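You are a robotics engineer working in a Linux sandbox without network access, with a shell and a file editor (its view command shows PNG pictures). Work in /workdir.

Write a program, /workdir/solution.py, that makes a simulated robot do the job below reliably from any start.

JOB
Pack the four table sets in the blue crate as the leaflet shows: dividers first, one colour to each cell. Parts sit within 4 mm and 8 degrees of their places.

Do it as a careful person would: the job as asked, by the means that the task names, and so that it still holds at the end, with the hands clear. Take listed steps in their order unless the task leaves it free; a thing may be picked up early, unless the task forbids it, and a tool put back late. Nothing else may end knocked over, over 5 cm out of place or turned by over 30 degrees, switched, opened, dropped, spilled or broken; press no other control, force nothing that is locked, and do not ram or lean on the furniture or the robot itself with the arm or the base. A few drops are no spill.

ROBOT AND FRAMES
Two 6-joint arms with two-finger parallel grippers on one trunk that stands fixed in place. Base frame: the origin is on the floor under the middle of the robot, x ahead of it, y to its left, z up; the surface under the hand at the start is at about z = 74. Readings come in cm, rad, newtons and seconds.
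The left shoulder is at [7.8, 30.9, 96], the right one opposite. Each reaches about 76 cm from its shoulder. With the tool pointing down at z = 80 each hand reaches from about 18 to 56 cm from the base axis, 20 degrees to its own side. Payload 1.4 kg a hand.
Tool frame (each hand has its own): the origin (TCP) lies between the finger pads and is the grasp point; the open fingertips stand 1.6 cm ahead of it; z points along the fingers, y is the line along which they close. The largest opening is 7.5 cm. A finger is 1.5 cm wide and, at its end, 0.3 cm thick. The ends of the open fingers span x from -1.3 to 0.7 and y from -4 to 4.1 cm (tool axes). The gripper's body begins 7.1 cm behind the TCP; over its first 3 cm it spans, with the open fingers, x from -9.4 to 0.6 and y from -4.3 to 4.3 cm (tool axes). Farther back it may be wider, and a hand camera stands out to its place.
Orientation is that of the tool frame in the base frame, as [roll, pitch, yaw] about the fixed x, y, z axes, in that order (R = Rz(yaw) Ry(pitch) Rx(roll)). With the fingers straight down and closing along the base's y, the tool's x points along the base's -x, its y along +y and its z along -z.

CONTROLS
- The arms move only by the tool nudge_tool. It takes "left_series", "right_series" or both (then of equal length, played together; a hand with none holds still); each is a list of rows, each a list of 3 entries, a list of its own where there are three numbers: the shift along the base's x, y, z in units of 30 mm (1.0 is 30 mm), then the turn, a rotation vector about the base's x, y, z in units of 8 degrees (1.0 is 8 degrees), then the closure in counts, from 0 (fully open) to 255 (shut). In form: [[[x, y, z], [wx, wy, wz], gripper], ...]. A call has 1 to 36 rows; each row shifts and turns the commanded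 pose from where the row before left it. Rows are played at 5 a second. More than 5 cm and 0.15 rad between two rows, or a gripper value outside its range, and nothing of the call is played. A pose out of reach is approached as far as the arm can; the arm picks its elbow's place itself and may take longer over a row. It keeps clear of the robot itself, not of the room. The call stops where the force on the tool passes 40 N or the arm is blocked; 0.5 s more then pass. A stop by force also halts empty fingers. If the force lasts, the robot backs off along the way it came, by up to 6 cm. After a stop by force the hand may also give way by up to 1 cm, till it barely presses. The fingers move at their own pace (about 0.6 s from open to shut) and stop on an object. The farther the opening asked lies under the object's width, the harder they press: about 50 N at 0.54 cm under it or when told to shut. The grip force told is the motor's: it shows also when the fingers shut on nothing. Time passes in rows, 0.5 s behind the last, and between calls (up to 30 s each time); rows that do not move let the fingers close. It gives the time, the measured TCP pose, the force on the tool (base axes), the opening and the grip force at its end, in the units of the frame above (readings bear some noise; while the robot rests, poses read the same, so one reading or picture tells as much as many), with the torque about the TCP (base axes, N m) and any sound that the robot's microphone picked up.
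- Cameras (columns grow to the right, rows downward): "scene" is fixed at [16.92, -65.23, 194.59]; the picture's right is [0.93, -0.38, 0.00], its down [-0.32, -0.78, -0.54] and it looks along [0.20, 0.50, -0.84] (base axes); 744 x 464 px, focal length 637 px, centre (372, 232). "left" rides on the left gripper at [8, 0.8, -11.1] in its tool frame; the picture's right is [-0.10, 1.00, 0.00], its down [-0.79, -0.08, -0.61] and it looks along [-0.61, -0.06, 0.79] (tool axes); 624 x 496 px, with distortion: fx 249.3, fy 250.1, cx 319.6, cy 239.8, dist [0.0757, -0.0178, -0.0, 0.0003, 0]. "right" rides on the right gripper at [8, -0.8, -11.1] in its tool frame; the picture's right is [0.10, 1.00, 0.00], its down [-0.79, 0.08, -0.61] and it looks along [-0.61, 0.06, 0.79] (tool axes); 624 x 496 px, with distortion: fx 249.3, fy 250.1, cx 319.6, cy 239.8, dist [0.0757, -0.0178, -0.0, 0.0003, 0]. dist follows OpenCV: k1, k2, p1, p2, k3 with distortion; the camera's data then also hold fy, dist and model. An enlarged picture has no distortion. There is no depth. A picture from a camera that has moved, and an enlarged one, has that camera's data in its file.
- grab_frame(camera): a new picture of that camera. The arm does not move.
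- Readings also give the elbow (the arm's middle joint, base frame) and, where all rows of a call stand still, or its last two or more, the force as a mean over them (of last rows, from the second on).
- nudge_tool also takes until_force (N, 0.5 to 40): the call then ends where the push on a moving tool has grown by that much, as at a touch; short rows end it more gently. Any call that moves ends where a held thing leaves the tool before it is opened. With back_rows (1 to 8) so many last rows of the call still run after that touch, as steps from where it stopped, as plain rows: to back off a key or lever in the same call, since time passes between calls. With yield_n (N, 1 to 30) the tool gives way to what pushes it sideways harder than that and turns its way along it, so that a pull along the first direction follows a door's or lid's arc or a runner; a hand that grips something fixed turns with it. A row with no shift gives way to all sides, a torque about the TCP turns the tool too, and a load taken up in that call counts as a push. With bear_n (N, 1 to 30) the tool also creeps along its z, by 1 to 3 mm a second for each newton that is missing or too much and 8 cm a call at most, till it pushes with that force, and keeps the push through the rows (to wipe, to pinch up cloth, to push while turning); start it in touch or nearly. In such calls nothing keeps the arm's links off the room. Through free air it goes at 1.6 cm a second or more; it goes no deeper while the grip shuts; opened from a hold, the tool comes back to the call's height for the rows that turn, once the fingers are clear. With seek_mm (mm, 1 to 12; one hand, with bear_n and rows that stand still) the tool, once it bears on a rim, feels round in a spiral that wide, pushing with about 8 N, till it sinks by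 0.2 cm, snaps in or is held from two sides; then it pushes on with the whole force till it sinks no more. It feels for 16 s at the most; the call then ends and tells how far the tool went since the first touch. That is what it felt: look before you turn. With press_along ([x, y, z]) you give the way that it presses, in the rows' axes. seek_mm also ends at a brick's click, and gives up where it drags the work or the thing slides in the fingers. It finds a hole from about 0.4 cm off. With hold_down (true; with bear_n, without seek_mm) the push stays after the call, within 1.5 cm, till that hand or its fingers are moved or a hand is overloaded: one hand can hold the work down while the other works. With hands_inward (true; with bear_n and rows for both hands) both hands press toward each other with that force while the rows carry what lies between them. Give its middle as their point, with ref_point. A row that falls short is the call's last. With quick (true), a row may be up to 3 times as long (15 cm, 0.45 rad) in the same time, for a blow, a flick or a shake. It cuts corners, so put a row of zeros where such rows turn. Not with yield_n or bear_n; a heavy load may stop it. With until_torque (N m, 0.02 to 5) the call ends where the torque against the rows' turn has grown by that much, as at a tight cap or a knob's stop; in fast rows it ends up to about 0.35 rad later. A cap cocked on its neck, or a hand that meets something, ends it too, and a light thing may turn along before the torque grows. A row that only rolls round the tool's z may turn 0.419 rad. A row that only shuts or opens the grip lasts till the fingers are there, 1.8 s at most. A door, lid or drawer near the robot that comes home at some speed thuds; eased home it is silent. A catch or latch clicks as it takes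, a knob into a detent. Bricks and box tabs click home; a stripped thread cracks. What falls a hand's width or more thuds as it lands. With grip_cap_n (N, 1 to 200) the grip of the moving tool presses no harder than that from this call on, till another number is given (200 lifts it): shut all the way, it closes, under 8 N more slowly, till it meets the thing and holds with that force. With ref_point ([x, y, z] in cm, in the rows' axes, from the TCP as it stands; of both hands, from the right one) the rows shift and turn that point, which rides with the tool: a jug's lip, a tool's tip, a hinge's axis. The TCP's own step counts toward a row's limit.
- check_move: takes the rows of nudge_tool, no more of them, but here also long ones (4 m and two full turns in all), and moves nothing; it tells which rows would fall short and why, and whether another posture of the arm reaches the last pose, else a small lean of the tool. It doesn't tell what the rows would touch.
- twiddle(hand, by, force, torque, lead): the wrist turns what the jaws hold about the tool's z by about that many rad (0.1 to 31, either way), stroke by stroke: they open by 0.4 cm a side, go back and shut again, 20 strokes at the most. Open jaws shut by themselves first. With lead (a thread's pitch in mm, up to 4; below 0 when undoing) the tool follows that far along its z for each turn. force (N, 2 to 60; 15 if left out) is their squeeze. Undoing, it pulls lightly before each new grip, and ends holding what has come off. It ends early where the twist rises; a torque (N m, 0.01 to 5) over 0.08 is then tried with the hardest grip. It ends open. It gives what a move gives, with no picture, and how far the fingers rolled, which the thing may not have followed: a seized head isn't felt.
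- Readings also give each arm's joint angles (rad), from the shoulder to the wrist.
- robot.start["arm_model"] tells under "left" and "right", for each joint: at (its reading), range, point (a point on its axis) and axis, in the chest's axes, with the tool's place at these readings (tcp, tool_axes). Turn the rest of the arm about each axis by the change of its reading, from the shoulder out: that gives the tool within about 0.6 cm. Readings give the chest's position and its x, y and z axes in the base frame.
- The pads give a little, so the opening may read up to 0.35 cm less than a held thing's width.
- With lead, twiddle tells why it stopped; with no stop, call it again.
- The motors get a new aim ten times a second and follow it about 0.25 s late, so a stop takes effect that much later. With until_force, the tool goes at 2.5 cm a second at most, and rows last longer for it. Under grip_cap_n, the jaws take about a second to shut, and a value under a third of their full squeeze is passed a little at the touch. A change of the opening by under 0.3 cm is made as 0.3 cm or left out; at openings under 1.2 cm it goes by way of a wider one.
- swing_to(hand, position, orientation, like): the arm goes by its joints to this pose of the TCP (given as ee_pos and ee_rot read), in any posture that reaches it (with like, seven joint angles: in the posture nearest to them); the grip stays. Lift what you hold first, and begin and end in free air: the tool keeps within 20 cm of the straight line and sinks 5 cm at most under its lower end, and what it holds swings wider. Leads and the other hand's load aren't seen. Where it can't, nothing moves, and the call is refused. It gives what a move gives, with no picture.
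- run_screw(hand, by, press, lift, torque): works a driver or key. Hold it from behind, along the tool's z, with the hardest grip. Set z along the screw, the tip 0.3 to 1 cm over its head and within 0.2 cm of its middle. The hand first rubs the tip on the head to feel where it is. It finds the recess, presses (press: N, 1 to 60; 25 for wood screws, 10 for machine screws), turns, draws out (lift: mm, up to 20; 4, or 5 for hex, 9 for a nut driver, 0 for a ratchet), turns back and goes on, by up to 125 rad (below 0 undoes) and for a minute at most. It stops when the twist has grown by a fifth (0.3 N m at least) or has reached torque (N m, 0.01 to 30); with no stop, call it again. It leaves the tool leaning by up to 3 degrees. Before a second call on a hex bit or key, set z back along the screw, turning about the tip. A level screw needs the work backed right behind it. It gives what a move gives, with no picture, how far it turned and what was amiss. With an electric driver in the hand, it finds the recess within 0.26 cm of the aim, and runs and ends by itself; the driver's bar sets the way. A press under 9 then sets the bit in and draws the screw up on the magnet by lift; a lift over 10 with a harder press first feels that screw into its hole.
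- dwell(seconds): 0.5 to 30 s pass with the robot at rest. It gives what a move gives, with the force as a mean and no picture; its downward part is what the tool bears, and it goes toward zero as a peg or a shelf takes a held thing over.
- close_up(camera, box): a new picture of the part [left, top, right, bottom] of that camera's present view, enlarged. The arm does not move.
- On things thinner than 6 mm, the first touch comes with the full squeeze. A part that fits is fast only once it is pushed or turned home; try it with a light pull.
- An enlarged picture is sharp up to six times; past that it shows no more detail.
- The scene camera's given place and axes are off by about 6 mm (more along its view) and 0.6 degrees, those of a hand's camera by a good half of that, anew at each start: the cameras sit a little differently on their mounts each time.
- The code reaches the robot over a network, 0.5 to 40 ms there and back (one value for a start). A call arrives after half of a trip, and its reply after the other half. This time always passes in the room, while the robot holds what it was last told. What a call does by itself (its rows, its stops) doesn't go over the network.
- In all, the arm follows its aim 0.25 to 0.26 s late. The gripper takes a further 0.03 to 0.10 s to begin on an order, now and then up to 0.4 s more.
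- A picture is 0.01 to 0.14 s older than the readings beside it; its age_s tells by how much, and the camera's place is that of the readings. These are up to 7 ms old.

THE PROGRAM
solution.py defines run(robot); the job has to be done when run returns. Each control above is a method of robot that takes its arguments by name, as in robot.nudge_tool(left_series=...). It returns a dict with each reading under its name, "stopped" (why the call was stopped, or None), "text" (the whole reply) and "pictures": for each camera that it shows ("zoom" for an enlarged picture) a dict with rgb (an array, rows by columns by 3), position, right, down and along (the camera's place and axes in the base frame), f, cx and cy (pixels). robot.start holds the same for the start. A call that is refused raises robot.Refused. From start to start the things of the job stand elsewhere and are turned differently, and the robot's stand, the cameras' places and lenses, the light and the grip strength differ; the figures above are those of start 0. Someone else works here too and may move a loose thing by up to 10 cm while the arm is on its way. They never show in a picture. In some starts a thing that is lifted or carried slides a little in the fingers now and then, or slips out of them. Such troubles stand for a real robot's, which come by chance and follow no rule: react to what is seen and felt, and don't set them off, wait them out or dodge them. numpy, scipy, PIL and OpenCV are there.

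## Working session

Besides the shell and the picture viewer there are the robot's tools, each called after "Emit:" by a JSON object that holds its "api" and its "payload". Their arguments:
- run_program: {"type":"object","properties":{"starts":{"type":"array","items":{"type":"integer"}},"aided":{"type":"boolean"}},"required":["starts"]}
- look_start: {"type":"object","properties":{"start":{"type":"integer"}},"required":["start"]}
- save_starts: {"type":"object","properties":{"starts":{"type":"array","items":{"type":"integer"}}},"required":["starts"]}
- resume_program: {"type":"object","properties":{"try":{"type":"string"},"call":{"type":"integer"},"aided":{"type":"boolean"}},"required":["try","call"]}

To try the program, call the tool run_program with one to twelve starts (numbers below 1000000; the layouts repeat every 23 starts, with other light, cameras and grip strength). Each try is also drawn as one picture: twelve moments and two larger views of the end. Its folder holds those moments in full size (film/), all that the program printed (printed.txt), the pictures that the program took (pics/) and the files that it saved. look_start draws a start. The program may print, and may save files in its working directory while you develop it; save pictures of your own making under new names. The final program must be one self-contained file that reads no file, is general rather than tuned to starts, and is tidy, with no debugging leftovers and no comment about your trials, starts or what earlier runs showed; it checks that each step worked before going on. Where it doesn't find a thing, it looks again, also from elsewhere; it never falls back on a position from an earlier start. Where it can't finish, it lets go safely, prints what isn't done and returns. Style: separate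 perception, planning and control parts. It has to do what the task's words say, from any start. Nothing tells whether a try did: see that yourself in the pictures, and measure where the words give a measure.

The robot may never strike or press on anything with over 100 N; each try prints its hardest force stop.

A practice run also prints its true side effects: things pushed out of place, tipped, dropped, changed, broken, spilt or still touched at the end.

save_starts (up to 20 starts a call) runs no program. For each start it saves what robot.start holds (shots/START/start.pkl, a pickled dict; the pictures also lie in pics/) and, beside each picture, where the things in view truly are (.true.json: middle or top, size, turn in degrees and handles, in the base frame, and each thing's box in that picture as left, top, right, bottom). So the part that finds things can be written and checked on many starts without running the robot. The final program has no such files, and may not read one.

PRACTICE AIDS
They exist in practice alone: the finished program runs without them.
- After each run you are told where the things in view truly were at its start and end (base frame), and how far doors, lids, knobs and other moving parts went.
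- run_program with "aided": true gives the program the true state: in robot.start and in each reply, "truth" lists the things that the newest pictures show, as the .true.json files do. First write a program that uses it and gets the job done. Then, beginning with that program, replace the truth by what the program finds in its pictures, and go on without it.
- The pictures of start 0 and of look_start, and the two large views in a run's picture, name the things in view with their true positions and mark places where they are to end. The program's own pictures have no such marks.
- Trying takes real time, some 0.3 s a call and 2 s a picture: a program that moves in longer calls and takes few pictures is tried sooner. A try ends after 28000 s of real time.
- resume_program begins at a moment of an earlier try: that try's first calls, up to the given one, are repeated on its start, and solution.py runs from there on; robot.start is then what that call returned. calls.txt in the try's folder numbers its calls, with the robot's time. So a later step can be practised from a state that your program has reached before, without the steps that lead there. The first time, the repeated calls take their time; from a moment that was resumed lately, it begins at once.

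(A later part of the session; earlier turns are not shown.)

View /workdir/dev/a.png

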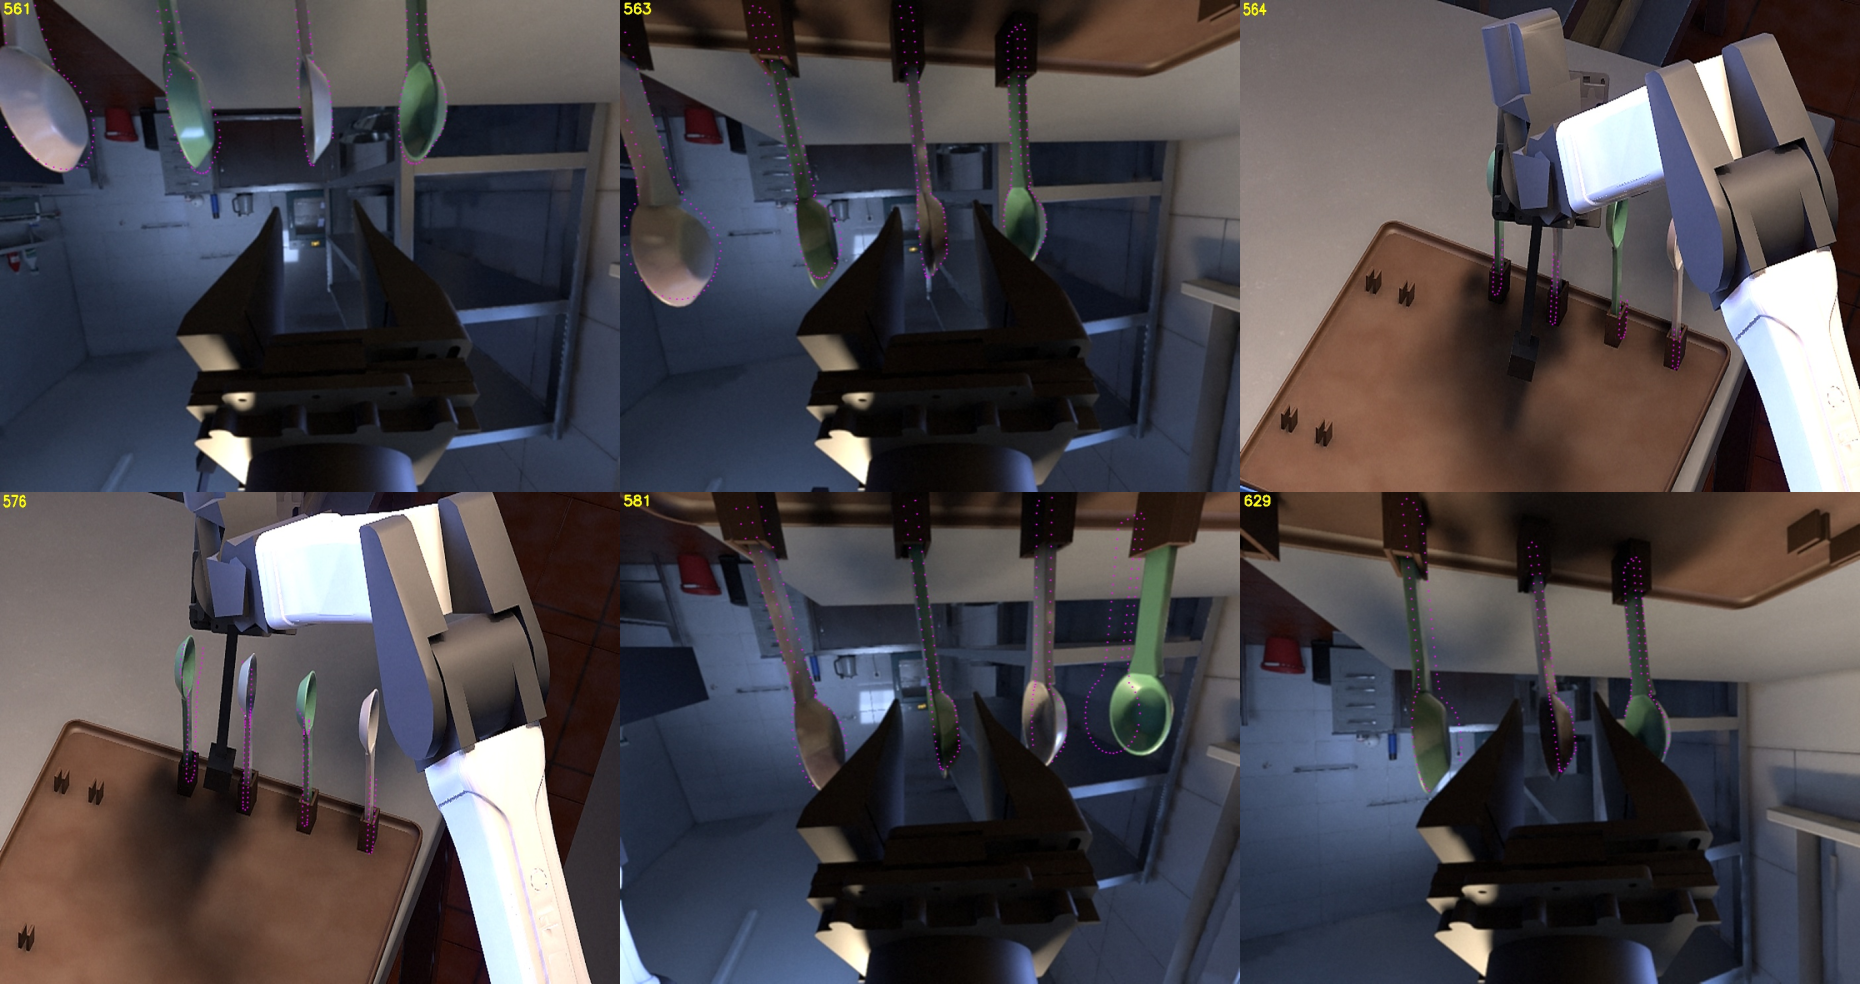

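View /workdir/runs/033_start246/film.png

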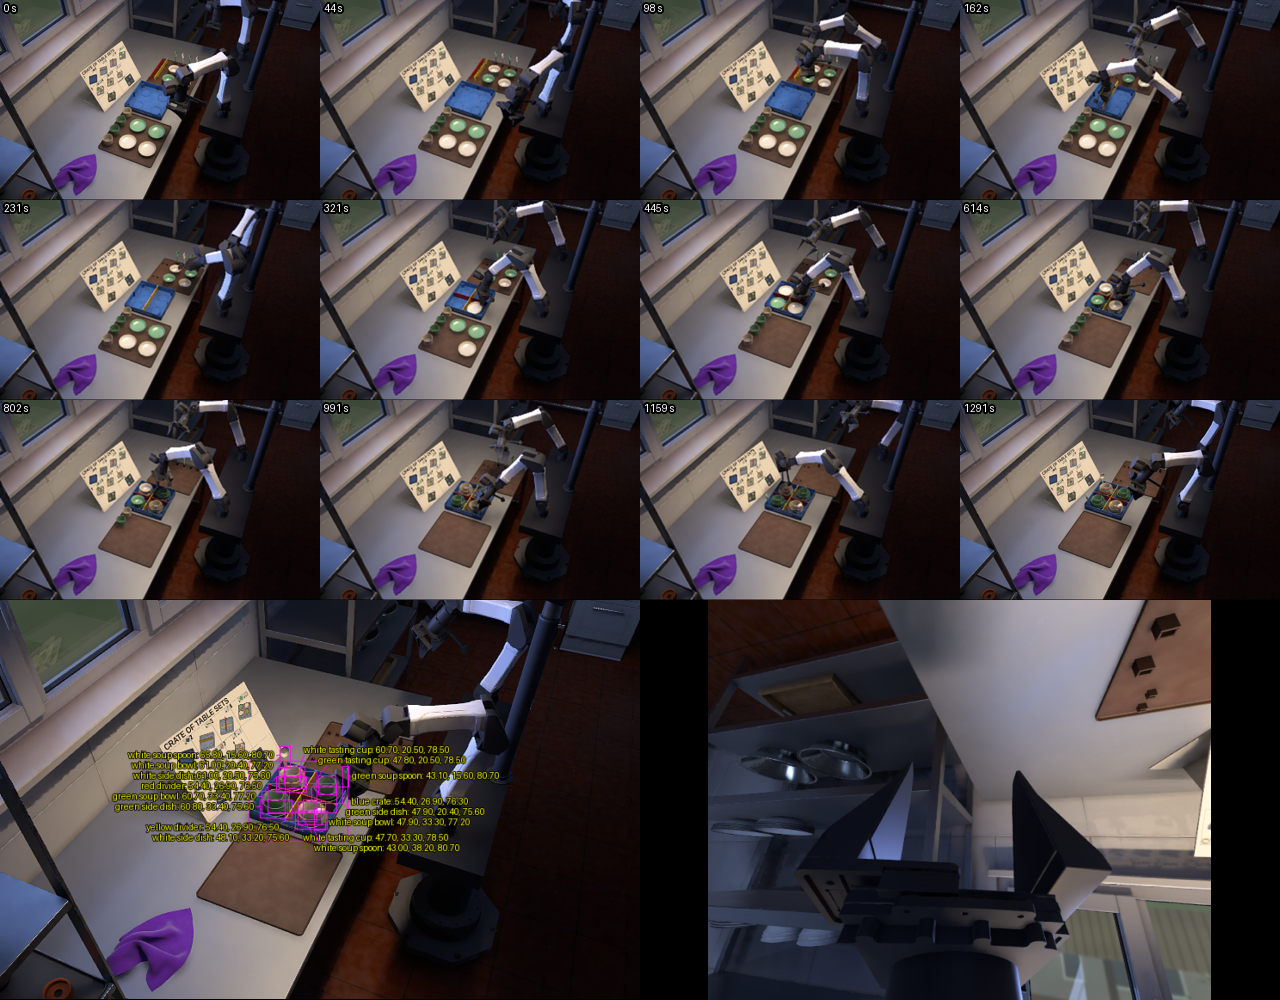

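```bash
cd /workdir && cat src/e_planning.py
```

```text
# ======================================================================================================
# PLANNING
# ======================================================================================================

LIFT, CRUISING_Z = 6.5, TABLE_Z + 17.5
CLIP_PLAY = 10 * DEG
CUP_CREEP = 0.06  # how far a cup shifts along the pads as it touches down and is let go
FINGERS_DOWN = turn('y', math.pi)
FINGER_APEX, FINGER_WEDGE = np.array([FINGER_FRONT, 0, 2.73]), 41.4 * DEG

# ------------------------------------------------------------------------------------------------------
# The leaflet: where each part belongs, in the crate's axes
# ------------------------------------------------------------------------------------------------------

ALLOWED_DISTANCE, ALLOWED_ANGLE = 0.4, 8 * DEG
ORDER = 'divider', 'dish', 'bowl', 'cup', 'spoon'
CELL_COLOURS = {(1, 1): 'green', (1, -1): 'white', (-1, 1): 'white', (-1, -1): 'green'}
FOOT_HEIGHTS = {'dish': Crate.FLOOR, 'bowl': Crate.FLOOR + 0.5, 'cup': Crate.FLOOR + 1.3}


class Place(Frame):
    def __init__(self, crate, kind, colour, local):
        super().__init__(local, crate)
        self.kind, self.colour, self.attempts = kind, colour, 0


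def leaflet_steps(crate):
    """The places to be filled, step by step."""
    steps = [[Place(crate, 'divider', 'yellow', shift(z=Crate.FLOOR) @ turn('z', 90 * DEG))],
             [Place(crate, 'divider', 'red', shift(z=Crate.FLOOR))]]
    for kind, height in FOOT_HEIGHTS.items():
        steps.append([Place(crate, kind, colour, shift(x * Crate.CELL, y * Crate.CELL, height))
                      for (x, y), colour in CELL_COLOURS.items()])
    steps.append([Place(crate, 'spoon', colour,
                        shift(x * Crate.POCKET, y * Crate.POCKET, Crate.FLOOR) @ turn('z', math.atan2(y, x)))
                  for (x, y), colour in CELL_COLOURS.items()])
    return steps


def symmetries(thing):
    """The turns about its z that leave a thing looking the same."""
    count = 24 if thing.round else 2 if thing.kind == 'divider' else 1
    return [turn('z', 2 * math.pi * k / count) for k in range(count)]


def stack_at(world, place):
    """The vessels that stand at a place, from the top down."""
    return [vessel for kind in reversed(FOOT_HEIGHTS) for vessel in world.of_kind(kind)
            if not vessel.holder and ground_distance(vessel, place) < 3]


def stagger(world, thing, place):
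    """How far the vessel that is to carry a thing in a place stands off it sideways, in the place's axes."""
    return next((apply(inverse(place.pose), vessel.pose[:3, 3]) * (1, 1, 0) for vessel in stack_at(world, place)
                 if ORDER.index(vessel.kind) < ORDER.index(thing.kind)), np.zeros(3))


def misfit(thing, pose):
    """How far a thing is off a pose, as a share of what the job allows."""
    offset = inverse(pose) @ thing.pose
    distance = np.linalg.norm(apply(offset, thing.shape.middle) - thing.shape.middle)
    angle = min(np.linalg.norm(rotation_vector(offset @ spin)) for spin in symmetries(thing))
    return max(distance / ALLOWED_DISTANCE, (tilt_of(offset) if thing.round else angle) / ALLOWED_ANGLE)


# ------------------------------------------------------------------------------------------------------
# Grasps
# ------------------------------------------------------------------------------------------------------

# The tool's pose in a part's axes as the fingers close and once they have squared the part; from how far they come;
# the gap that they come and leave with; how much less than the best the grasp is liked for taking the part and for
# setting it down; how the part stands in its place when it is let go; from which of its sides the fingers come; and
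# whether their tips touch what it lies on.
Grasp = namedtuple('Grasp', 'closing holding standoff entry_gap exit_gap take_cost set_cost release side flat',
                   defaults=[np.eye(4), Z, False])
FLIPS = np.eye(4), turn('z', math.pi)


def degrees(*values):
    return np.array(values) * DEG


def pinch(depth, tilt):
    """The tool reaching down over an edge that runs along x, tilted along the edge toward its camera."""
    apex_depth = depth + 1.33 * math.cos(tilt - 24 * DEG)
    sideways = apex_depth * (math.tan(tilt) + math.tan(tilt - FINGER_WEDGE)) / 2
    return shift(sideways, 0, -apex_depth) @ FINGERS_DOWN @ turn('y', -tilt) @ shift(*-FINGER_APEX)


def tilt_cost(tilt):
    return ((tilt - 8 * DEG) / (30 * DEG)) ** 2


def flat_grasps(middles, across, normal, width, tilts):
    """Grasps from edge to edge by the very fingertips, for a part that lies flat."""
    for middle, side, flip, tilt in itertools.product(middles, (normal, -normal), FLIPS, tilts):
        face = shift(*middle)
        face[:3, :3] = np.column_stack([np.cross(across, side), across, side])
        pose = face @ shift(z=-0.5) @ flip @ FINGERS_DOWN @ turn('y', -tilt) @ shift(z=-1.5)
        yield Grasp(pose, pose, 4, width + 1.7, width + 1.7, 2, 12, side=-pose[:3, 2], flat=True)


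def divider_grasps():
    """Pinches of the top edge. Where the arm can't stand upright, the fingers close on the strip at a lean."""
    for offset, tilt, lean in itertools.product((2.5, -2.5, -5, -7.5, -10), degrees(8, 22, 35, 45),
                                                degrees(*np.arange(-25, 26, 2.5))):
        depth = 1.9 if abs(lean) < 12 * DEG else 1.4
        closing = (shift(offset, 0, 4.2 - depth) @ turn('x', lean) @ shift(0, depth * math.sin(lean) / 2, depth)
                   @ pinch(depth, tilt))
        yield Grasp(closing, shift(offset, 0, 4.2) @ pinch(depth, tilt), 4, 2.2 + abs(lean), 1.8,
                    tilt_cost(tilt) / 3 + (offset / 15) ** 2 + (lean / (6 * DEG)) ** 2,
                    1.5 * tilt_cost(tilt) + (offset / 7) ** 2)
    yield from flat_grasps([(x, 0, 2.1) for x in (-4, 4, -8, 8)], Z, Y, 4.2, degrees(4, 20))


def spoon_grasps():
    """Pinches of the head, between its hollow and its back or from edge to edge, and of the handle clear of it."""
    for tilt, flip in itertools.product(degrees(-25, -10, 5, 20, 33, 43, 52, 62, 70), FLIPS):
        reach = flip @ FINGERS_DOWN @ turn('y', -tilt)
        pose = shift(0.39, 0, 10.2) @ turn('y', 2.6 * DEG) @ turn('z', 90 * DEG) @ reach @ shift(0.9, 0, 0.9)
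        yield Grasp(pose, pose, 6.5, 4.0, 3.6, 0, tilt_cost(tilt))
        pose = shift(-0.1, 0, 10.2) @ reach @ shift(0.7, 0, 0)
        yield Grasp(pose, pose, 5.5, 6.8, 6.4, 1.8, tilt_cost(tilt))
    for grasp in flat_grasps([6.1 * Z, 5.0 * Z, 2.5 * Z], Y, X, 1.1, degrees(-32, -26, 5, 23, 29)):
        x, _, z = apply(grasp.closing, FINGERS[1].cloud).T
        if (abs(x[z > 8.8]) > 0.4).all():
            yield grasp


def cup_grasps(shape):
    """Grasps across the rim. With the most slanted ones, a cup that lies on its side can be stood up."""
    for tilt in degrees(0, 12, 24, 35, 44, 50, 55, 58, 61):
        pose = shift(z=shape.rim_z) @ pinch(1.3, tilt)
        yield Grasp(pose, pose, 4, FULL_GAP, 6.8, tilt_cost(tilt) / 2, tilt_cost(tilt) ** 2, shift(-CUP_CREEP))
    for tilt in degrees(-100, -80, -62, -54, -47, 44, 51, 65, 85, 105, 120):
        pose = shift(z=shape.rim_z - 0.3) @ FINGERS_DOWN @ turn('y', -tilt) @ shift(0.7, 0, 0)
        yield Grasp(pose, pose, 4, FULL_GAP, 6.8, 2, 12, side=-pose[:3, 2])


def wall_grasps(shape, flare, depth, raises):
    """Pinches of a flared wall. The fingers may need their side of the vessel raised to have room in a cell."""
    rim, foot = shift(0, shape.rim_radius, shape.rim_z), shift(y=-shape.wall[0, 0])
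    for tilt, flip, upright, raised in itertools.product(degrees(5, 20, 32), FLIPS, (0, 0.4, 0.8), raises):
        closing, holding = (rim @ turn('x', -share * flare) @ flip @ pinch(depth, tilt) for share in (1 - upright, 1))
        yield Grasp(closing, holding, 4, 1.9, 2.3 if raised else 1.5, upright + upright ** 2,
                    tilt_cost(tilt) + (raised - raises[0]) / (10 * DEG), foot @ turn('x', raised) @ inverse(foot))


GRASPS = {'divider': list(divider_grasps()), 'spoon': list(spoon_grasps()), 'cup': list(cup_grasps(SHAPES['cup'])),
          'bowl': list(wall_grasps(SHAPES['bowl'], 14 * DEG, 1.7, degrees(0))),
          'dish': list(wall_grasps(SHAPES['dish'], 33 * DEG, 1.1, degrees(15, 22)))}


# ------------------------------------------------------------------------------------------------------
# Free space
# ------------------------------------------------------------------------------------------------------

class Obstacles:
    """Points to keep clear of, above the table."""

    def __init__(self, bodies, clouds=()):
        self.points = np.concatenate([apply(pose, shape.cloud) for pose, shape in bodies] + list(clouds))
        self.tree = KDTree(self.points)

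    def clearance(self, bodies, limit=2.0, floor=TRAY_Z):
        """The least distance of (pose, shape) pairs from everything, up to a limit."""
        for pose, shape in bodies:
            limit = min(limit, (shape.corners @ pose[2, :3]).min() + pose[2, 3] - floor)
            near = self.tree.query_ball_point(apply(pose, shape.middle), shape.radius + max(limit, 0))
            if near and limit > 0:
                points = apply(inverse(pose), self.points[near])
                limit = min(solid.distance(points, limit) for solid in shape.solids)
        return limit

    def arm_clearance(self, hand, q, gap, load=None, limit=2.0):
        """The clearance of an arm, also from its own base, and of the thing that it holds."""
        bodies = hand.bodies(q, gap)
        if load is not None:
            bodies.insert(0, (bodies[2][0] @ load.local, load.shape))
        corners = np.concatenate([apply(pose, shape.corners) for pose, shape in bodies[:-3]]) - arm_base(hand.name)
        return self.clearance(bodies, min(limit, np.hypot(corners[:, 0], corners[:, 1]).min() - 10))


def surroundings_of(world, ignored=(), arms=()):
    """The things, the robot's shelf, the leaflet that leans back behind the crate, and some arms as they stand."""
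    clouds = [box(np.arange(SHELF[0][1], 12, -1), np.arange(*SHELF[1]), np.linspace(*SHELF[2], 5))]
    if world.crate in world.things:
        y, z = np.meshgrid(np.arange(-24, 24.1), np.arange(36.0))
        foot = world.crate.pose[0, 3] + Crate.HALF + 1
        foot = min(foot + 4, max([foot] + [apply(thing.pose, thing.shape.corners)[:, 0].max()
                                           for thing in world.things if not thing.holder]))
        clouds.append(np.stack([foot + 0.3 * z, world.crate.pose[1, 3] + y, TABLE_Z + z], axis=2).reshape(-1, 3))
    return Obstacles([(thing.pose, thing.shape) for thing in world.things if thing not in ignored]
                     + [body for hand in arms for body in hand.bodies(hand.reading, hand.gap)], clouds)


def plan_path(hand, surroundings, goal, gap, load=None):
    """Joint readings that lead to a goal, arching up and drawing in no more than it takes to keep clear."""
    start = hand.reading
    shares = np.linspace(0, 1, 3 + int(max(abs(goal - start) * (50, 45, 35, 25, 18, 16)) / 1.5))
    wanted = 0.9 * min(surroundings.arm_clearance(hand, q, gap, load) for q in (start, goal))
    wanted = wanted + (1.8 - wanted) * ramp(np.minimum(shares, 1 - shares) * len(shares), 1, 5)
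    arch = np.sin(ramp(np.minimum(shares, 1 - shares), 0, 0.25) * math.pi / 2)
    best = -math.inf, None
    for rise, fold in ((0, 0), (0.06, 0), (0.12, 0), (0.2, 0), (0.08, 0.3), (0.12, -0.3), (0.2, 0.3), (0.35, 0),
                       (0.35, -0.3), (0.35, 0.4), (0.2, 0.7), (0.5, 0.7)):
        detour = np.array([0, -rise - fold / 2, fold, rise - fold / 2, 0, 0])
        path = within_limits(start + shares[:, None] * (goal - start) + arch[:, None] * detour)
        spare = 0.0
        for q, distance in zip(path[1:-1], wanted[1:-1]):
            spare = min(spare, surroundings.arm_clearance(hand, q, gap, load) - distance)
            if spare <= best[0]:
                break
        if spare > best[0]:
            best = spare, path
        if spare >= 0:
            break
    return best[1]


# ------------------------------------------------------------------------------------------------------
# Routes: from where a part is to where it belongs
# ------------------------------------------------------------------------------------------------------

# A grasp as one hand applies it, with the tool's pose in the room. Without a pose, the hand just keeps the part.
Hold = namedtuple('Hold', 'cost hand grasp tool', defaults=[None] * 3)
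# The holds with which a part is taken and then set down at a stop. With different hands, it is handed over.
Route = namedtuple('Route', 'cost take put stop', defaults=[None] * 3)
# A handover: the pose of the giver's tool in the room, that of the taker's on the part, and the taker's next hold.
Meeting = namedtuple('Meeting', 'giving taking put')
NO_HOLD, NO_ROUTE = Hold(math.inf), Route(math.inf)
REGRIP_COST = 2.0
MEETING_POSES = [shift(37, rise, CRUISING_Z + rise) @ turn('z', yaw) @ turn('x', lean) for rise in (0, 4)
                 for yaw in degrees(*range(0, 360, 18)) for lean in degrees(0, -20, 20, -45, 45, -70, 70)]


def ground_distance(one, other):
    return np.linalg.norm((one.pose - other.pose)[:2, 3])


def unoccupied(frames, things, distance):
    taken = [thing.middle[:2] for thing in things if not thing.holder]
    return [frame for frame in frames if all(math.dist(spot, frame.pose[:2, 3]) > distance for spot in taken)]


def by_cost(options):
    return sorted((option for option in options if option[0] < math.inf), key=lambda option: option[0])


def way_out(tool, grasp=None):
    """The direction in which fingers leave: as near to their grasp's side, or to straight up, as their pads allow."""
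    return tool[:3, :3] @ unit((grasp.side @ grasp.closing[:3, :3] if grasp else tool[2, :3]) * (1, 0, 1))


def way_up(thing, tool):
    """The direction in which a part is drawn from its place."""
    return way_out(tool) if thing.kind == 'divider' and thing.upright else Z


def eased(thing, tool):
    """Where a tool goes before it draws a part out. A divider that leans too far jams in its clips, so the hand
    first swings upright about its wrist, and the tray slides along a little."""
    lean = math.asin(tool[2, 1]) if thing.kind == 'divider' and thing.upright else 0.0
    swing = (lean - np.clip(lean, -CLIP_PLAY, CLIP_PLAY)) * unit(np.cross(Z, tool[:3, 1]))
    wrist = shift(*(tool @ TOOL_TO_WRIST)[:3, 3])
    swung = wrist @ from_twist([0, 0, 0, *swing]) @ inverse(wrist) @ tool
    return moved(swung, (tool - swung)[2, 3] * Z)


def beds(thing, spots):
    """The ways of laying a fallen part on some spots, with the same side up."""
    attitude = max(ATTITUDES[thing.kind], key=lambda attitude: attitude[2, 0] * thing.pose[2, 0] - abs(attitude[2, 2]))
    x, y, _ = apply(attitude, thing.shape.middle)
    lying = shift(-x, -y, -apply(attitude, thing.shape.corners)[:, 2].min()) @ attitude
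    return [Frame(spot.local @ turn('z', yaw) @ lying, spot.parent)
            for spot in sorted(spots, key=lambda spot: spot.pose[0, 3]) if ground_distance(spot, thing) < 35
            for yaw in degrees(*range(0, 360, 45))]


def landing(world, thing):
    """The nearest pose of the tool at which a held thing just touches down on a free patch, or None."""
    hand, surroundings = thing.holder, surroundings_of(world, [thing], [world.other(thing.holder)])
    drop = TRAY_Z - min(apply(pose, shape.corners)[:, 2].min()
                        for pose, shape in hand.head(hand.pose, FULL_GAP) + [(thing.pose, thing.shape)])
    for x, y in sorted(itertools.product(range(-39, 40, 3), repeat=2), key=np.linalg.norm):
        tool = moved(hand.pose, (x, y, drop))
        if posture_cost(hand, tool, [LIFT * Z]) < math.inf and all(
                surroundings.arm_clearance(hand, hand.reading_for(moved(tool, rise * Z)), FULL_GAP, thing) > 0.5
                for rise in (1, 3, 5)):
            return tool
    return None


def posture_cost(hand, tool, approaches):
    """How awkward a tool pose and the ways to it are; infinite if impossible.

    A straight arm can't be aimed well. At the far end of a way, a joint may just meet its limit."""
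    room, elbow = 1.0, math.pi
    for approach in (0 * Z, *approaches):
        q = hand.reading_for(moved(tool, approach))
        if joint_room(q) < 0.07 - 0.01 * np.linalg.norm(approach):
            return math.inf
        room, elbow = min(room, joint_room(q)), min(elbow, q[2])
    return 1.5 * ramp(room, 0.38, 0.11) ** 2 + 3 * ramp(room, 0.11, 0) + 8.5 * ramp(elbow, 0.95, 0.4) ** 2


class Router:
    """Plans how one thing gets from where it is to a goal."""

    def __init__(self, world, thing):
        self.hands, self.thing, self.spins = list(world.hands.values()), thing, symmetries(thing)
        self.surroundings, self.mishaps = surroundings_of(world, [thing]), world.mishaps
        self.grasps = sorted(GRASPS[thing.kind], key=lambda grasp: grasp.take_cost + grasp.set_cost)
        self.holds = {}

    def best_route(self, goal, rests=(), spots=()):
        """The first leg toward a goal. A part that has fallen awkwardly is first laid down anew on a free spot."""
        best = self.route_from(self.thing, goal, rests)
        if self.thing.kind == 'divider':
            return self.from_hand_to_hand(goal, best)
        for bed in beds(self.thing, spots) if not self.thing.upright else ():
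            if best.cost > 12:
                first = self.direct(self.thing, bed, 0, Route(min(best.cost, 50) - 3 * REGRIP_COST))
                cost = first.cost + self.route_from(bed, goal, rests).cost if first.take else math.inf
                if cost + REGRIP_COST < best.cost:
                    best = first._replace(cost=cost)
        return best

    def route_from(self, start, goal, rests):
        """The route to a goal, or to one of some rests if it pays to get a new grasp there."""
        best = self.direct(start, goal)
        for rest in rests if best.cost > 2 * REGRIP_COST else ():
            limit = min(best.cost, 50) - REGRIP_COST
            first = self.direct(start, rest, 0.1, Route(limit))
            second = self.direct(rest, goal, 1.0, Route(limit - first.cost))
            if second.take:
                best = first._replace(cost=first.cost + second.cost + REGRIP_COST)
        return best

    def to_any(self, spots):
        """The easiest route to one of some spots."""
        return functools.reduce(lambda best, spot: self.direct(self.thing, spot, 0.1, best), spots, NO_ROUTE)

    def direct(self, start, goal, care=1.0, best=NO_ROUTE):
        """The best route with one grasp, if it beats the best so far; care tells how much accuracy matters."""
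        for grasp, hand in itertools.product(self.grasps, self.hands):
            if grasp.take_cost + care * grasp.set_cost < best.cost:
                take = self.taking(hand, grasp, start)
                if take.cost + care * grasp.set_cost < best.cost:
                    put = self.setting(hand, grasp, goal, care)
                    if take.cost + put.cost < best.cost:
                        best = Route(take.cost + put.cost, take, put, goal)
        return best

    def from_hand_to_hand(self, goal, best):
        """The best route with a handover, if it beats the best so far."""
        for giver, taker in itertools.permutations(self.hands):
            takes = by_cost(self.taking(giver, grasp, self.thing) for grasp in self.grasps
                            if grasp.take_cost + REGRIP_COST < best.cost)
            puts = self.receivable(taker, goal) if takes else []
            for take in takes:
                meeting = self.meeting(giver, take.grasp,
                                       [put for put in puts if take.cost + put.cost + REGRIP_COST < best.cost])
                if meeting:
                    best = Route(take.cost + meeting.put.cost + REGRIP_COST, take, meeting.put, goal)
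        return best

    def taking(self, hand, grasp, start):
        if start is self.thing and start.holder:
            held = hand is start.holder and grasp is start.grasp
            return Hold(grasp.take_cost, hand, grasp, hand.pose) if held else NO_HOLD
        return self.hold_at(start, hand, grasp, True, grasp.take_cost)

    def setting(self, hand, grasp, goal, care=1.0):
        return self.hold_at(goal, hand, grasp, False, care * grasp.set_cost)

    def hold_at(self, frame, hand, grasp, taking, grasp_cost):
        key = frame, hand, id(grasp), taking
        if key not in self.holds:
            pose = frame.slack_pose if frame is self.thing else frame.pose
            grip, gap = (grasp.closing, grasp.entry_gap) if taking else (grasp.release @ grasp.holding, grasp.exit_gap)
            self.holds[key] = self.best_hold(hand, grasp, [pose @ spin @ grip for spin in self.spins], gap)
        return self.holds[key]._replace(cost=self.holds[key].cost + grasp_cost)

    def best_hold(self, hand, grasp, tools, gap):
        """The best of several tool poses, by posture and by clearance."""
        best, clear = NO_HOLD, self.surroundings.clearance
        ways = [(LIFT * way_up(self.thing, tool), grasp.standoff * way_out(tool, grasp)) for tool in tools]
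        for cost, tool in by_cost((posture_cost(hand, tool, way), tool) for tool, way in zip(tools, ways)):
            if cost >= best.cost:
                break
            bodies = hand.bodies(hand.reading_for(tool), gap)
            floor = TABLE_Z - 1.5 if grasp.flat else TRAY_Z
            clearance = min(clear(bodies[:2], 1.0, floor), clear(bodies[2:]) / 2 - 0.15)
            repeats = sum(np.linalg.norm(twist_between(tool, mishap) * (1, 1, 1, 4, 4, 4)) < 2
                          for mishap in self.mishaps)
            cost += 3 * ramp(clearance, 0.8, 0.0) ** 2 + 1.5 * repeats
            if clearance > 0.02 and cost < best.cost:
                best = Hold(cost, hand, grasp, tool)
        return best

    def receivable(self, taker, goal):
        """The holds that suit a thing which the other hand holds fast. For one that has fallen, any will do."""
        grasps = [grasp for grasp in self.grasps if not grasp.flat and np.allclose(grasp.closing, grasp.holding)]
        fallen = self.thing.grasp.flat if self.thing.holder else not self.thing.upright
        return by_cost([self.setting(taker, grasp, goal) for grasp in grasps]
                       + [Hold(10 + grasp.set_cost, taker, grasp) for grasp in grasps if fallen])

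    def meeting(self, giver, grasp, puts):
        """The handover from a giver's grasp for the first of some holds that allows one."""
        holding = inverse(self.thing.local) if self.thing.holder else grasp.holding
        given = Obstacles(giver.head(holding, grasp.exit_gap))
        for put, spin in itertools.product(puts, self.spins):
            taking = spin @ put.grasp.holding
            if given.clearance(put.hand.head(taking, put.grasp.entry_gap), 4.0, -math.inf) < 3.5:
                continue
            grips = (giver, grasp, holding), (put.hand, put.grasp, taking)
            for _, pose in by_cost((self.meeting_cost(pose, grips), pose) for pose in MEETING_POSES):
                one, other = (hand.bodies(hand.reading_for(pose @ grip), 2.0) for hand, _, grip in grips)
                if min(Obstacles(one).clearance(other, 4.0), self.surroundings.clearance(one + other, 4.0)) > 3:
                    return Meeting(pose @ holding, taking, put)
        return None

    @staticmethod
    def meeting_cost(pose, grips):
        cost = 0.3 * tilt_of(pose) + 0.1 * (pose[2, 3] - CRUISING_Z)
        for hand, grasp, grip in grips:
            if cost < math.inf:
                cost += posture_cost(hand, pose @ grip, [LIFT * way_out(pose @ grip, grasp)])
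        return cost


Errand = namedtuple('Errand', 'thing place route')


def share_out(world, things, places, rests, spots):
    """Shares like things out among their places. One that is at a place already stays there."""
    costs, errands = np.zeros((len(things), len(places))), {}
    for (i, thing), (j, place) in itertools.product(enumerate(things), enumerate(places)):
        errands[i, j] = Errand(thing, place, Router(world, thing).best_route(place, rests, spots))
        costs[i, j] = min(30, errands[i, j].route.cost) - 20 * (ground_distance(thing, place) < 4)
    return [errands[pair] for pair in zip(*linear_sum_assignment(costs))]


def most_urgent(errands):
    """The errand for a thing held, fallen or misplaced, or else the hardest whose place no other needs as a rest."""
    def urgency(errand):
        needed = any(ground_distance(other.route.stop, errand.place) < 4 for other in errands if other is not errand)
        astray = errand.thing.in_crate or not errand.thing.upright
        return bool(errand.thing.holder), astray, not needed, -errand.place.attempts, errand.route.cost

    return max(errands, key=urgency, default=None)


# ------------------------------------------------------------------------------------------------------
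# Postures to look from
# ------------------------------------------------------------------------------------------------------

# The line of sight that passes clear of the fingers, as the z axis of a frame on the tool.
SIGHT = shift(8.0, 0, -11.1) @ turn('y', -14 * DEG)


def folded(outward):
    return np.array([-outward * DEG, -0.25, 1.95, 0.95, math.pi / 2, 0])


# The cameras that scan the table while nothing on it is known, with how far the left and the right arm turn outward.
LOOKOUTS = (('scene', 60, 60), ('scene', 10, 85), ('scene', 85, 10), ('left', -20, 20), ('left', 0, 20),
            ('left', -45, 20), ('right', 25, -40), ('left', 25, 20), ('right', 20, -10))


@functools.cache
def high_postures(name):
    """A stock of postures high above the table, each with the frame of its line of sight."""
    postures = RANDOM.uniform((-1.3, -0.5, 0.7, 0.3, 0.5, -1.8), (1.1, 0.9, 2.3, 1.33, 2.65, 1.8), (25000, 6))
    tools = np.array([tool_at(name, q) for q in postures])
    high = tools[:, 2, 3] > CRUISING_Z
    return postures[high], tools[high] @ SIGHT


def sight_postures(hand, target, distances, aside):
    """Readings at which a hand's camera has a target at most an angle aside, each with the camera's place."""
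    postures, eyes = high_postures(hand.name)
    seen = np.einsum('nji,nj->ni', eyes[:, :3, :3], target - eyes[:, :3, 3])
    facing = (abs(unit(seen)[:, :2]) < np.sin([5 * DEG, aside])).all(axis=1)
    facing &= (distances[0] < seen[:, 2]) & (seen[:, 2] < distances[1])
    return [(q - hand.excess(q), eye[:3, 3]) for q, eye in zip(postures[facing], eyes[facing])]


def viewpoint(hand, surroundings, target, used):
    """A posture from which a hand's camera sees a target: steeply, and unlike the used ones."""
    def cost(option):
        q, eye = option
        novelty = min([np.linalg.norm((q - other) * (1.5, 1, 1, 1, 1, 0.5)) for other in used] + [1.0])
        return (0.4 / (novelty + 0.01) - 2.5 * unit(eye - target)[2] + ramp(np.linalg.norm(eye - target), 42, 58)
                + 0.1 * np.linalg.norm(q - hand.reading))

    options = sorted(sight_postures(hand, target, (29, 58), 14 * DEG), key=cost)
    return next((q for q, _ in options if surroundings.arm_clearance(hand, q, FULL_GAP, limit=4) > 3.5), None)


def watching_posture(world, hand, worker, postures, target):
    """A posture from which a hand watches a target, clear of the other arm on its way through some postures.

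    It should look across the worker's own line of sight, past the worker, and not block the scene camera's view."""
    way = [q for start, end in zip([worker.reading] + postures, postures) for q in np.linspace(start, end, 5)]
    busy = Obstacles([body for q in way for body in worker.bodies(q, FULL_GAP)[2:]])
    surroundings = surroundings_of(world)
    probes, across = target + np.vstack([0 * Z, 3.5 * circle(6)]), tool_at(worker.name, postures[-1])[:3, 1]

    def hidden(eye, arm, q):
        return behind(probes - eye, triangles_from(shift(*eye), arm.bodies(q, FULL_GAP)[2:]), 0).mean()

    def view_cost(q, eye):
        sight = unit(eye - target)
        return (np.linalg.norm(eye - target) / 50 - sight[2] + ramp(abs(sight @ across), 0.45, 0)
                + 2 * hidden(eye, worker, postures[-1]) + 0.15 * np.linalg.norm(q - hand.reading)
                + 0.4 * (q is not hand.reading))

    options = sight_postures(hand, target, (36, 65), 25 * DEG)
    if (abs(unit(apply(inverse(hand.pose @ SIGHT), target)) - Z) < (0.2, 0.55, 0.2)).all():
        options.append((hand.reading, (hand.pose @ SIGHT)[:3, 3]))
    best = math.inf, folded(70)
    for cost, q in sorted(((view_cost(*option), option[0]) for option in options), key=lambda option: option[0]):
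        if cost < best[0] and surroundings.arm_clearance(hand, q, FULL_GAP, limit=4) > 3:
            room = busy.clearance(hand.bodies(q, FULL_GAP), 13)
            cost += ramp(room, 13, 7) + 0.7 * hidden(world.cameras['scene'].pose[:3, 3], hand, q)
            if room > 7 and cost < best[0]:
                best = cost, q
    return best[1]
```

```bash
cd /workdir && cat dev/t50.py; cat dev/t46.py | head -30; cat src/z_dev.py
```

```text
import glob,re,numpy as np
rows=[]
for r in sorted(glob.glob('/workdir/runs/02[3-9]*')+glob.glob('/workdir/runs/03*')):
    L=open(r+'/log.txt').read().split('\n')
    for i,l in enumerate(L):
        if re.search(r'PUT .spo',l):
            gap=[float(x.split('->')[1].split()[0]) for x in L[max(0,i-6):i] if 'grip 0 ->' in x]
            j=i+1; looks=[]; last=None
            while j<len(L) and not re.search('grip|SETBACK',L[j]):
                if ' look ' in L[j]: looks.append(L[j])
                if ' move ' in L[j]: last=L[j]
                j+=1
            if not looks: continue
            ds=np.array([[float(x) for x in re.search(r'd \[(.*?)\]',k).group(1).split()] for k in looks])
            ag=re.findall(r'([lr]):\d+/\d+,(\d+/\d+)',looks[0])
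            mz=float(re.search(r'miss \[(.*?)\]',last).group(1).split()[2])
            rows.append((gap[0]>2.5 if gap else 0,r.split('/')[-1],int(looks[0].split()[0]),l.split()[3],len(looks),ds[0,2],ds[:,2].sum().round(1),mz,ag))
import pickle; pickle.dump(rows,open('/workdir/dev/spoons.pkl','wb'))
for e in (0,1):
    R=[x for x in rows if x[0]==e]; z=np.array([x[5] for x in R]); print('edge' if e else 'flat',len(R),'z',np.percentile(z,[0,10,50,90,100]),'looks',np.bincount([x[4] for x in R]),'mz',np.percentile([x[7] for x in R],[0,10,50,90,100]))
    for x in R:
        if e or abs(x[5])>3 or x[4]>3 or x[7]>3: print('  ',*x[1:-1],*[a+':'+b for a,b in x[-1]])
exec(open('/workdir/dev/rp.py').read())
def ck(run,n):
    p,ids=_U(open(f'/workdir/runs/{run}/ck{n:03d}.pkl','rb')).load()
    for t in p.world.things: t.shape=SHAPES.get(t.kind) or DIVIDERS[t.colour]
    return p
if __name__=='__main__':
    p=ck(sys.argv[1],int(sys.argv[2])); w=p.world
    print('crate',w.crate.pose[:3,3])
    for t in w.things: print(t,t.pose[:3,3],round(tilt_of(t.pose)/DEG,1),end='; ')
    for col in ('yellow','red'):
        t=w.of_kind('divider',col)[0]; print('\n',col,t.pose.round(2),t.upright)
        R=Router(w,t); h=w.hands['right']; n=0;res=[]
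        for g in R.grasps:
            for spin in R.spins:
                tool=t.slack_pose@spin@g.closing
                way=(LIFT*way_up(t,tool),g.standoff*way_out(tool,g))
                c=posture_cost(h,tool,way)
                if c<math.inf:
                    b=h.bodies(h.reading_for(tool),g.entry_gap)
                    res.append((c+g.take_cost,c,g.holding[0,3],180-tilt_of(g.holding)/DEG,math.asin(tool[2,1])/DEG,R.surroundings.clearance(b[:2],1.0),R.surroundings.clearance(b[2:]),R.setting(h,g,p.places[0]).cost))
        res.sort()
        print(len(res)); print(np.array(res[:12]))


# ---- development hooks ----
import pickle as _pk, time as _tm, traceback as _tb
np.set_printoptions(precision=2, suppress=True, linewidth=200)
_F = None; _EV = []; _S = dict(n=0, t=0, truth={}, ids={}, agree={})
def _log(*a): print('%4d %6.1f' % (_S['n'], _S['t']), *a, file=_F, flush=True)
def _id(t): return _S['ids'].setdefault(t, len(_S['ids']))
def _nm(t): return '%s%s%d' % (t.colour[0], t.kind[:3], _id(t))
def _tw(a, b): return twist_between(a, b) * [10, 10, 10, 57.3, 57.3, 57.3]
class _Proxy:
    def __init__(s, r): s._r = r; s.start = r.start; s.Refused = r.Refused
    def __getattr__(s, name):
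        def f(**k):
            r = getattr(s._r, name)(**k); _S['n'] += 1; _S['t'] = r.get('time', _S['t'])
            if not r.get('pictures'): _S['truth'] = {}
            elif r.get('truth'):
                T = r['truth']; T = T.get('things') if isinstance(T, dict) else T
                _S['truth'].update({(x['name'], tuple(x['centre'])): x for x in T if 'centre' in x})
            W = ('sound', 'heard', 'thud', 'click', 'out of reach', 'stop')
            if r.get('stopped') or any(w in r['text'] for w in W[:-1]): _log('TEXT', r['stopped'], [l for l in r['text'].split('\n') if any(w in l for w in W)])
            return r
        return f
def _wrap(cls, name):
    def deco(f):
        orig = getattr(cls, name); setattr(cls, name, lambda *a, **k: f(orig, *a, **k))
    return deco
@_wrap(World, 'read')
def _(o, w, reply, commands=None): o(w, reply, commands); _S['reply'] = reply
@_wrap(World, 'view')
def _(o, w, camera, picture):
    v = o(w, camera, picture); v.n = _S['n']; _S['k'] = v.k = _S.get('k', -1) + 1; return v
def _dump(name, w, views, extra=None):
    _pk.dump((w, [(v.k, v.n, v.camera, v.pose, v.robot) for v in views], extra), open(name, 'wb'))
@_wrap(World, 'observe')
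def _(o, w, views, t, *a):
    if t is w.crate: _dump('w%03d.pkl' % _S['n'], w, views, (_S.get('focus'), list(_S['truth'].values())))
    return o(w, views, t, *a)
@_wrap(World, 'discover')
def _(o, w, views, *a): _dump('d%03d.pkl' % _S['n'], w, views, a); return o(w, views, *a)
def _truth_rel(w, t):
    T = list(_S['truth'].values())
    for x in T:
        if x['name'] == 'blue crate': _S['crate'] = shift(*x['centre'][:2], 74) @ turn('z', (x['yaw'] + 90) * DEG)
    if 'crate' not in _S: return ''
    est = apply(inverse(w.crate.pose) @ t.pose, t.shape.middle)
    c = [(apply(inverse(_S['crate']), x['centre']), x) for x in T if x['name'].startswith(t.colour) and x['name'].endswith(t.kind)]
    c = [e for e in c if np.linalg.norm(e[0] - est) < 6]
    return 'true-est %s tilt %s/%.0f' % (((c[0][0] - est) * 10).round(1), c[0][1]['tilt'], tilt_of(t.pose) / DEG) if c else ''
@_wrap(Scout, 'look')
def _(o, p, cams, f=None, *a, **k):
    w = p.world; before = f and f.local; c0 = w.crate.pose
    views, res = o(p, cams, f, *a, **k); s = ''
    for v in views:
        s += ' ' + v.camera[0] + ':' + ','.join('%d/%d' % w.agreement([v], t) for t in (w.crate, f) if t)
        im = cv2.resize(np.clip(v.rgb[:, :, ::-1] * 1.3, 0, 255).astype(np.uint8), None, fx=1.5, fy=1.5, interpolation=cv2.INTER_CUBIC)
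        for t in w.things:
            pose = inverse(v.pose) @ t.pose
            if not v.contains(apply(pose, t.shape.cloud[::10])).any(): continue
            u = (v.project(apply(pose, visible_outline(v, t, pose, w.blockers(v, t, pose)).points)) + .5) * 1.5 - .5
            for q in u: cv2.circle(im, (int(q[0] * 16), int(q[1] * 16)), 10, (255, 0, 255), -1, cv2.LINE_AA, 4)
        cv2.putText(im, str(v.n), (5, 20), 0, .7, (0, 255, 255), 2); cv2.imwrite('ov%03d.jpg' % v.n, im)
    ends = ''
    if f and f.kind == 'divider' and (f.holder or f.in_crate): ends = (apply(inverse(w.crate.pose) @ f.pose, [12.7 * X, -12.7 * X]) - (0, 0, 4.6)).ravel().round(2)
    _log('look', res, s, *(('| d', _tw(before, f.local).round(1), _truth_rel(w, f), ends) if f else ()))
    return views, res
@_wrap(Rig, 'follow')
def _(o, rig, h, path, *a, **k):
    q0 = h.reading.copy(); o(rig, h, path, *a, **k); _EV.append(('follow', _S['n'], h.name, q0, path[-1], rig.drives[h].command, h.reading.copy(), rig.drives[h].heading.copy()))
    a, b, c = (tool_at(h.name, q) for q in (q0, path[-1], h.reading))
    _log('  move', h.name[0], (b - a)[:3, 3], 'miss', ((c - b)[:3, 3] * 10).round(1), 'dq', ((h.reading - path[-1]) * 1000).round().astype(int), 'F', np.round(_S['reply'][h.name + '_force']).astype(int), h.gap)
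@_wrap(Rig, 'grip')
def _(o, rig, h, gap): o(rig, h, gap); _log('  grip', round(gap, 2), '->', h.gap, h.grip_force)
@_wrap(Handler, 'pick')
def _(o, p, t, hold):
    _S['focus'] = t; _log('PICK', _nm(t), hold.hand.name, 'cost %.1f' % hold.cost, t.pose[:3, 3], 'off %.1f tilt %.0f lean %.0f elbow %.2f' % (hold.grasp.holding[0, 3], 180 - tilt_of(hold.grasp.holding) / DEG, math.asin(hold.tool[2, 1]) / DEG, hold.hand.reading_for(hold.tool)[2])); return o(p, t, hold)
@_wrap(Handler, 'put_down')
def _(o, p, t, goal, hold):
    _log('PUT', _nm(t), goal.local[:3, 3], 'cost %.1f elbow %.2f' % (hold.cost, hold.hand.reading_for(hold.tool)[2])); r = o(p, t, goal, hold)
    _log('PLACED', _nm(t), ((t.pose - goal.pose)[:3, 3] * 10).round(1), 'tilt %.1f misfit %.2f' % (tilt_of(t.local) / DEG, misfit(t, goal.pose)), 'stag', (10 * stagger(p.world, t, goal))[:2].round(1), _truth_rel(p.world, t)); return r
@_wrap(Scout, 'discover')
def _(o, p, r, wanted, *a):
    old = list(p.world.things); o(p, r, wanted, *a); _log('FOUND', len(p.world.things), *['%s %s' % (_nm(t), t.pose[:3, 3].round(1)) + (' ' + _truth_rel(p.world, t) if len(old) > 12 else '') for t in p.world.things if t not in old], 'MISSING', dict(p.world.missing(wanted)))
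@_wrap(World, 'reconsider')
def _(o, w, v, t):
    c, l = t.conviction, t.local; o(w, v, t)
    if c != t.conviction: _log('  FLIP?', v.camera, '%.1f -> %.1f' % (c, t.conviction), 'FLIPPED' * (l is not t.local))
@_wrap(Setback, '__init__')
def _(o, e, *a):
    o(e, *a); _log('SETBACK', *a); _S['sb'] = _S.get('sb', 0) + 1
    if _S['sb'] > _MAXSB: raise RuntimeError('too many setbacks')
_MAXSB = 12
@_wrap(Packer, 'stand_back')
def _(o, p):
    o(p); _log('FINAL', *['%s%s:%.2f/%d' % (q.colour[0], q.kind[:3], min([misfit(t, q.pose) for t in p.world.of_kind(q.kind, q.colour)] + [99]), q.attempts) for q in p.places])
@_wrap(Scout, 'look_over')
def _(o, p):
    b = {t: t.local for t in p.world.things}; o(p); _log('FINAL look_over moved', *['%s:%.1f' % (_nm(t), 10 * np.linalg.norm(apply(t.local, t.shape.middle) - apply(l, t.shape.middle))) for t, l in b.items() if t.kind in ('cup', 'spoon')])
@_wrap(Packer, 'fill_one')
def _(o, p, *a, **k):
    if sum(q.attempts for q in p.places) > 4 + _MAXSB + sum(q.attempts > 0 for q in p.places): raise RuntimeError('too many redos')
    r, p.rig.robot = p.rig.robot, None; _pk.dump((p, _S['ids']), open('ck%03d.pkl' % _S['n'], 'wb')); p.rig.robot = r
    return o(p, *a, **k)
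class _U(_pk.Unpickler):
    def find_class(s, m, n): return globals()[n] if n in globals() and not m.startswith(('numpy', 'scipy', 'coll')) else super().find_class(m, n)
@_wrap(Packer, '__init__')
def _(o, p, robot):
    if robot.start['time'] == 0: return o(p, robot)
    name = open('/workdir/dev/resume.txt').read().split(); q, _S['ids'] = _U(open('/workdir/runs/%s/ck%03d.pkl' % (name[0], int(name[1])), 'rb')).load()
    vars(p).update(vars(q)); p.rig.robot = robot; _S['n'] = int(name[1]); _S['resumed'] = True
@_wrap(Packer, 'get_bearings')
def _(o, p): _S.get('resumed') or o(p)
_run = run
def run(robot):
    global _F; _F = open('log.txt', 'w'); t0 = _tm.time()
    import sys, types
    if __name__ not in sys.modules or vars(sys.modules[__name__]) is not globals():
        m = sys.modules[__name__] = types.ModuleType(__name__); vars(m).update(globals())
    try: _run(_Proxy(robot))
    except Exception: _log(_tb.format_exc()); print(_tb.format_exc()[-400:])
    finally: _pk.dump((None, _EV), open('events.pkl', 'wb')); print('real %.0f s cpu %.0f' % (_tm.time() - t0, _tm.process_time()))
```

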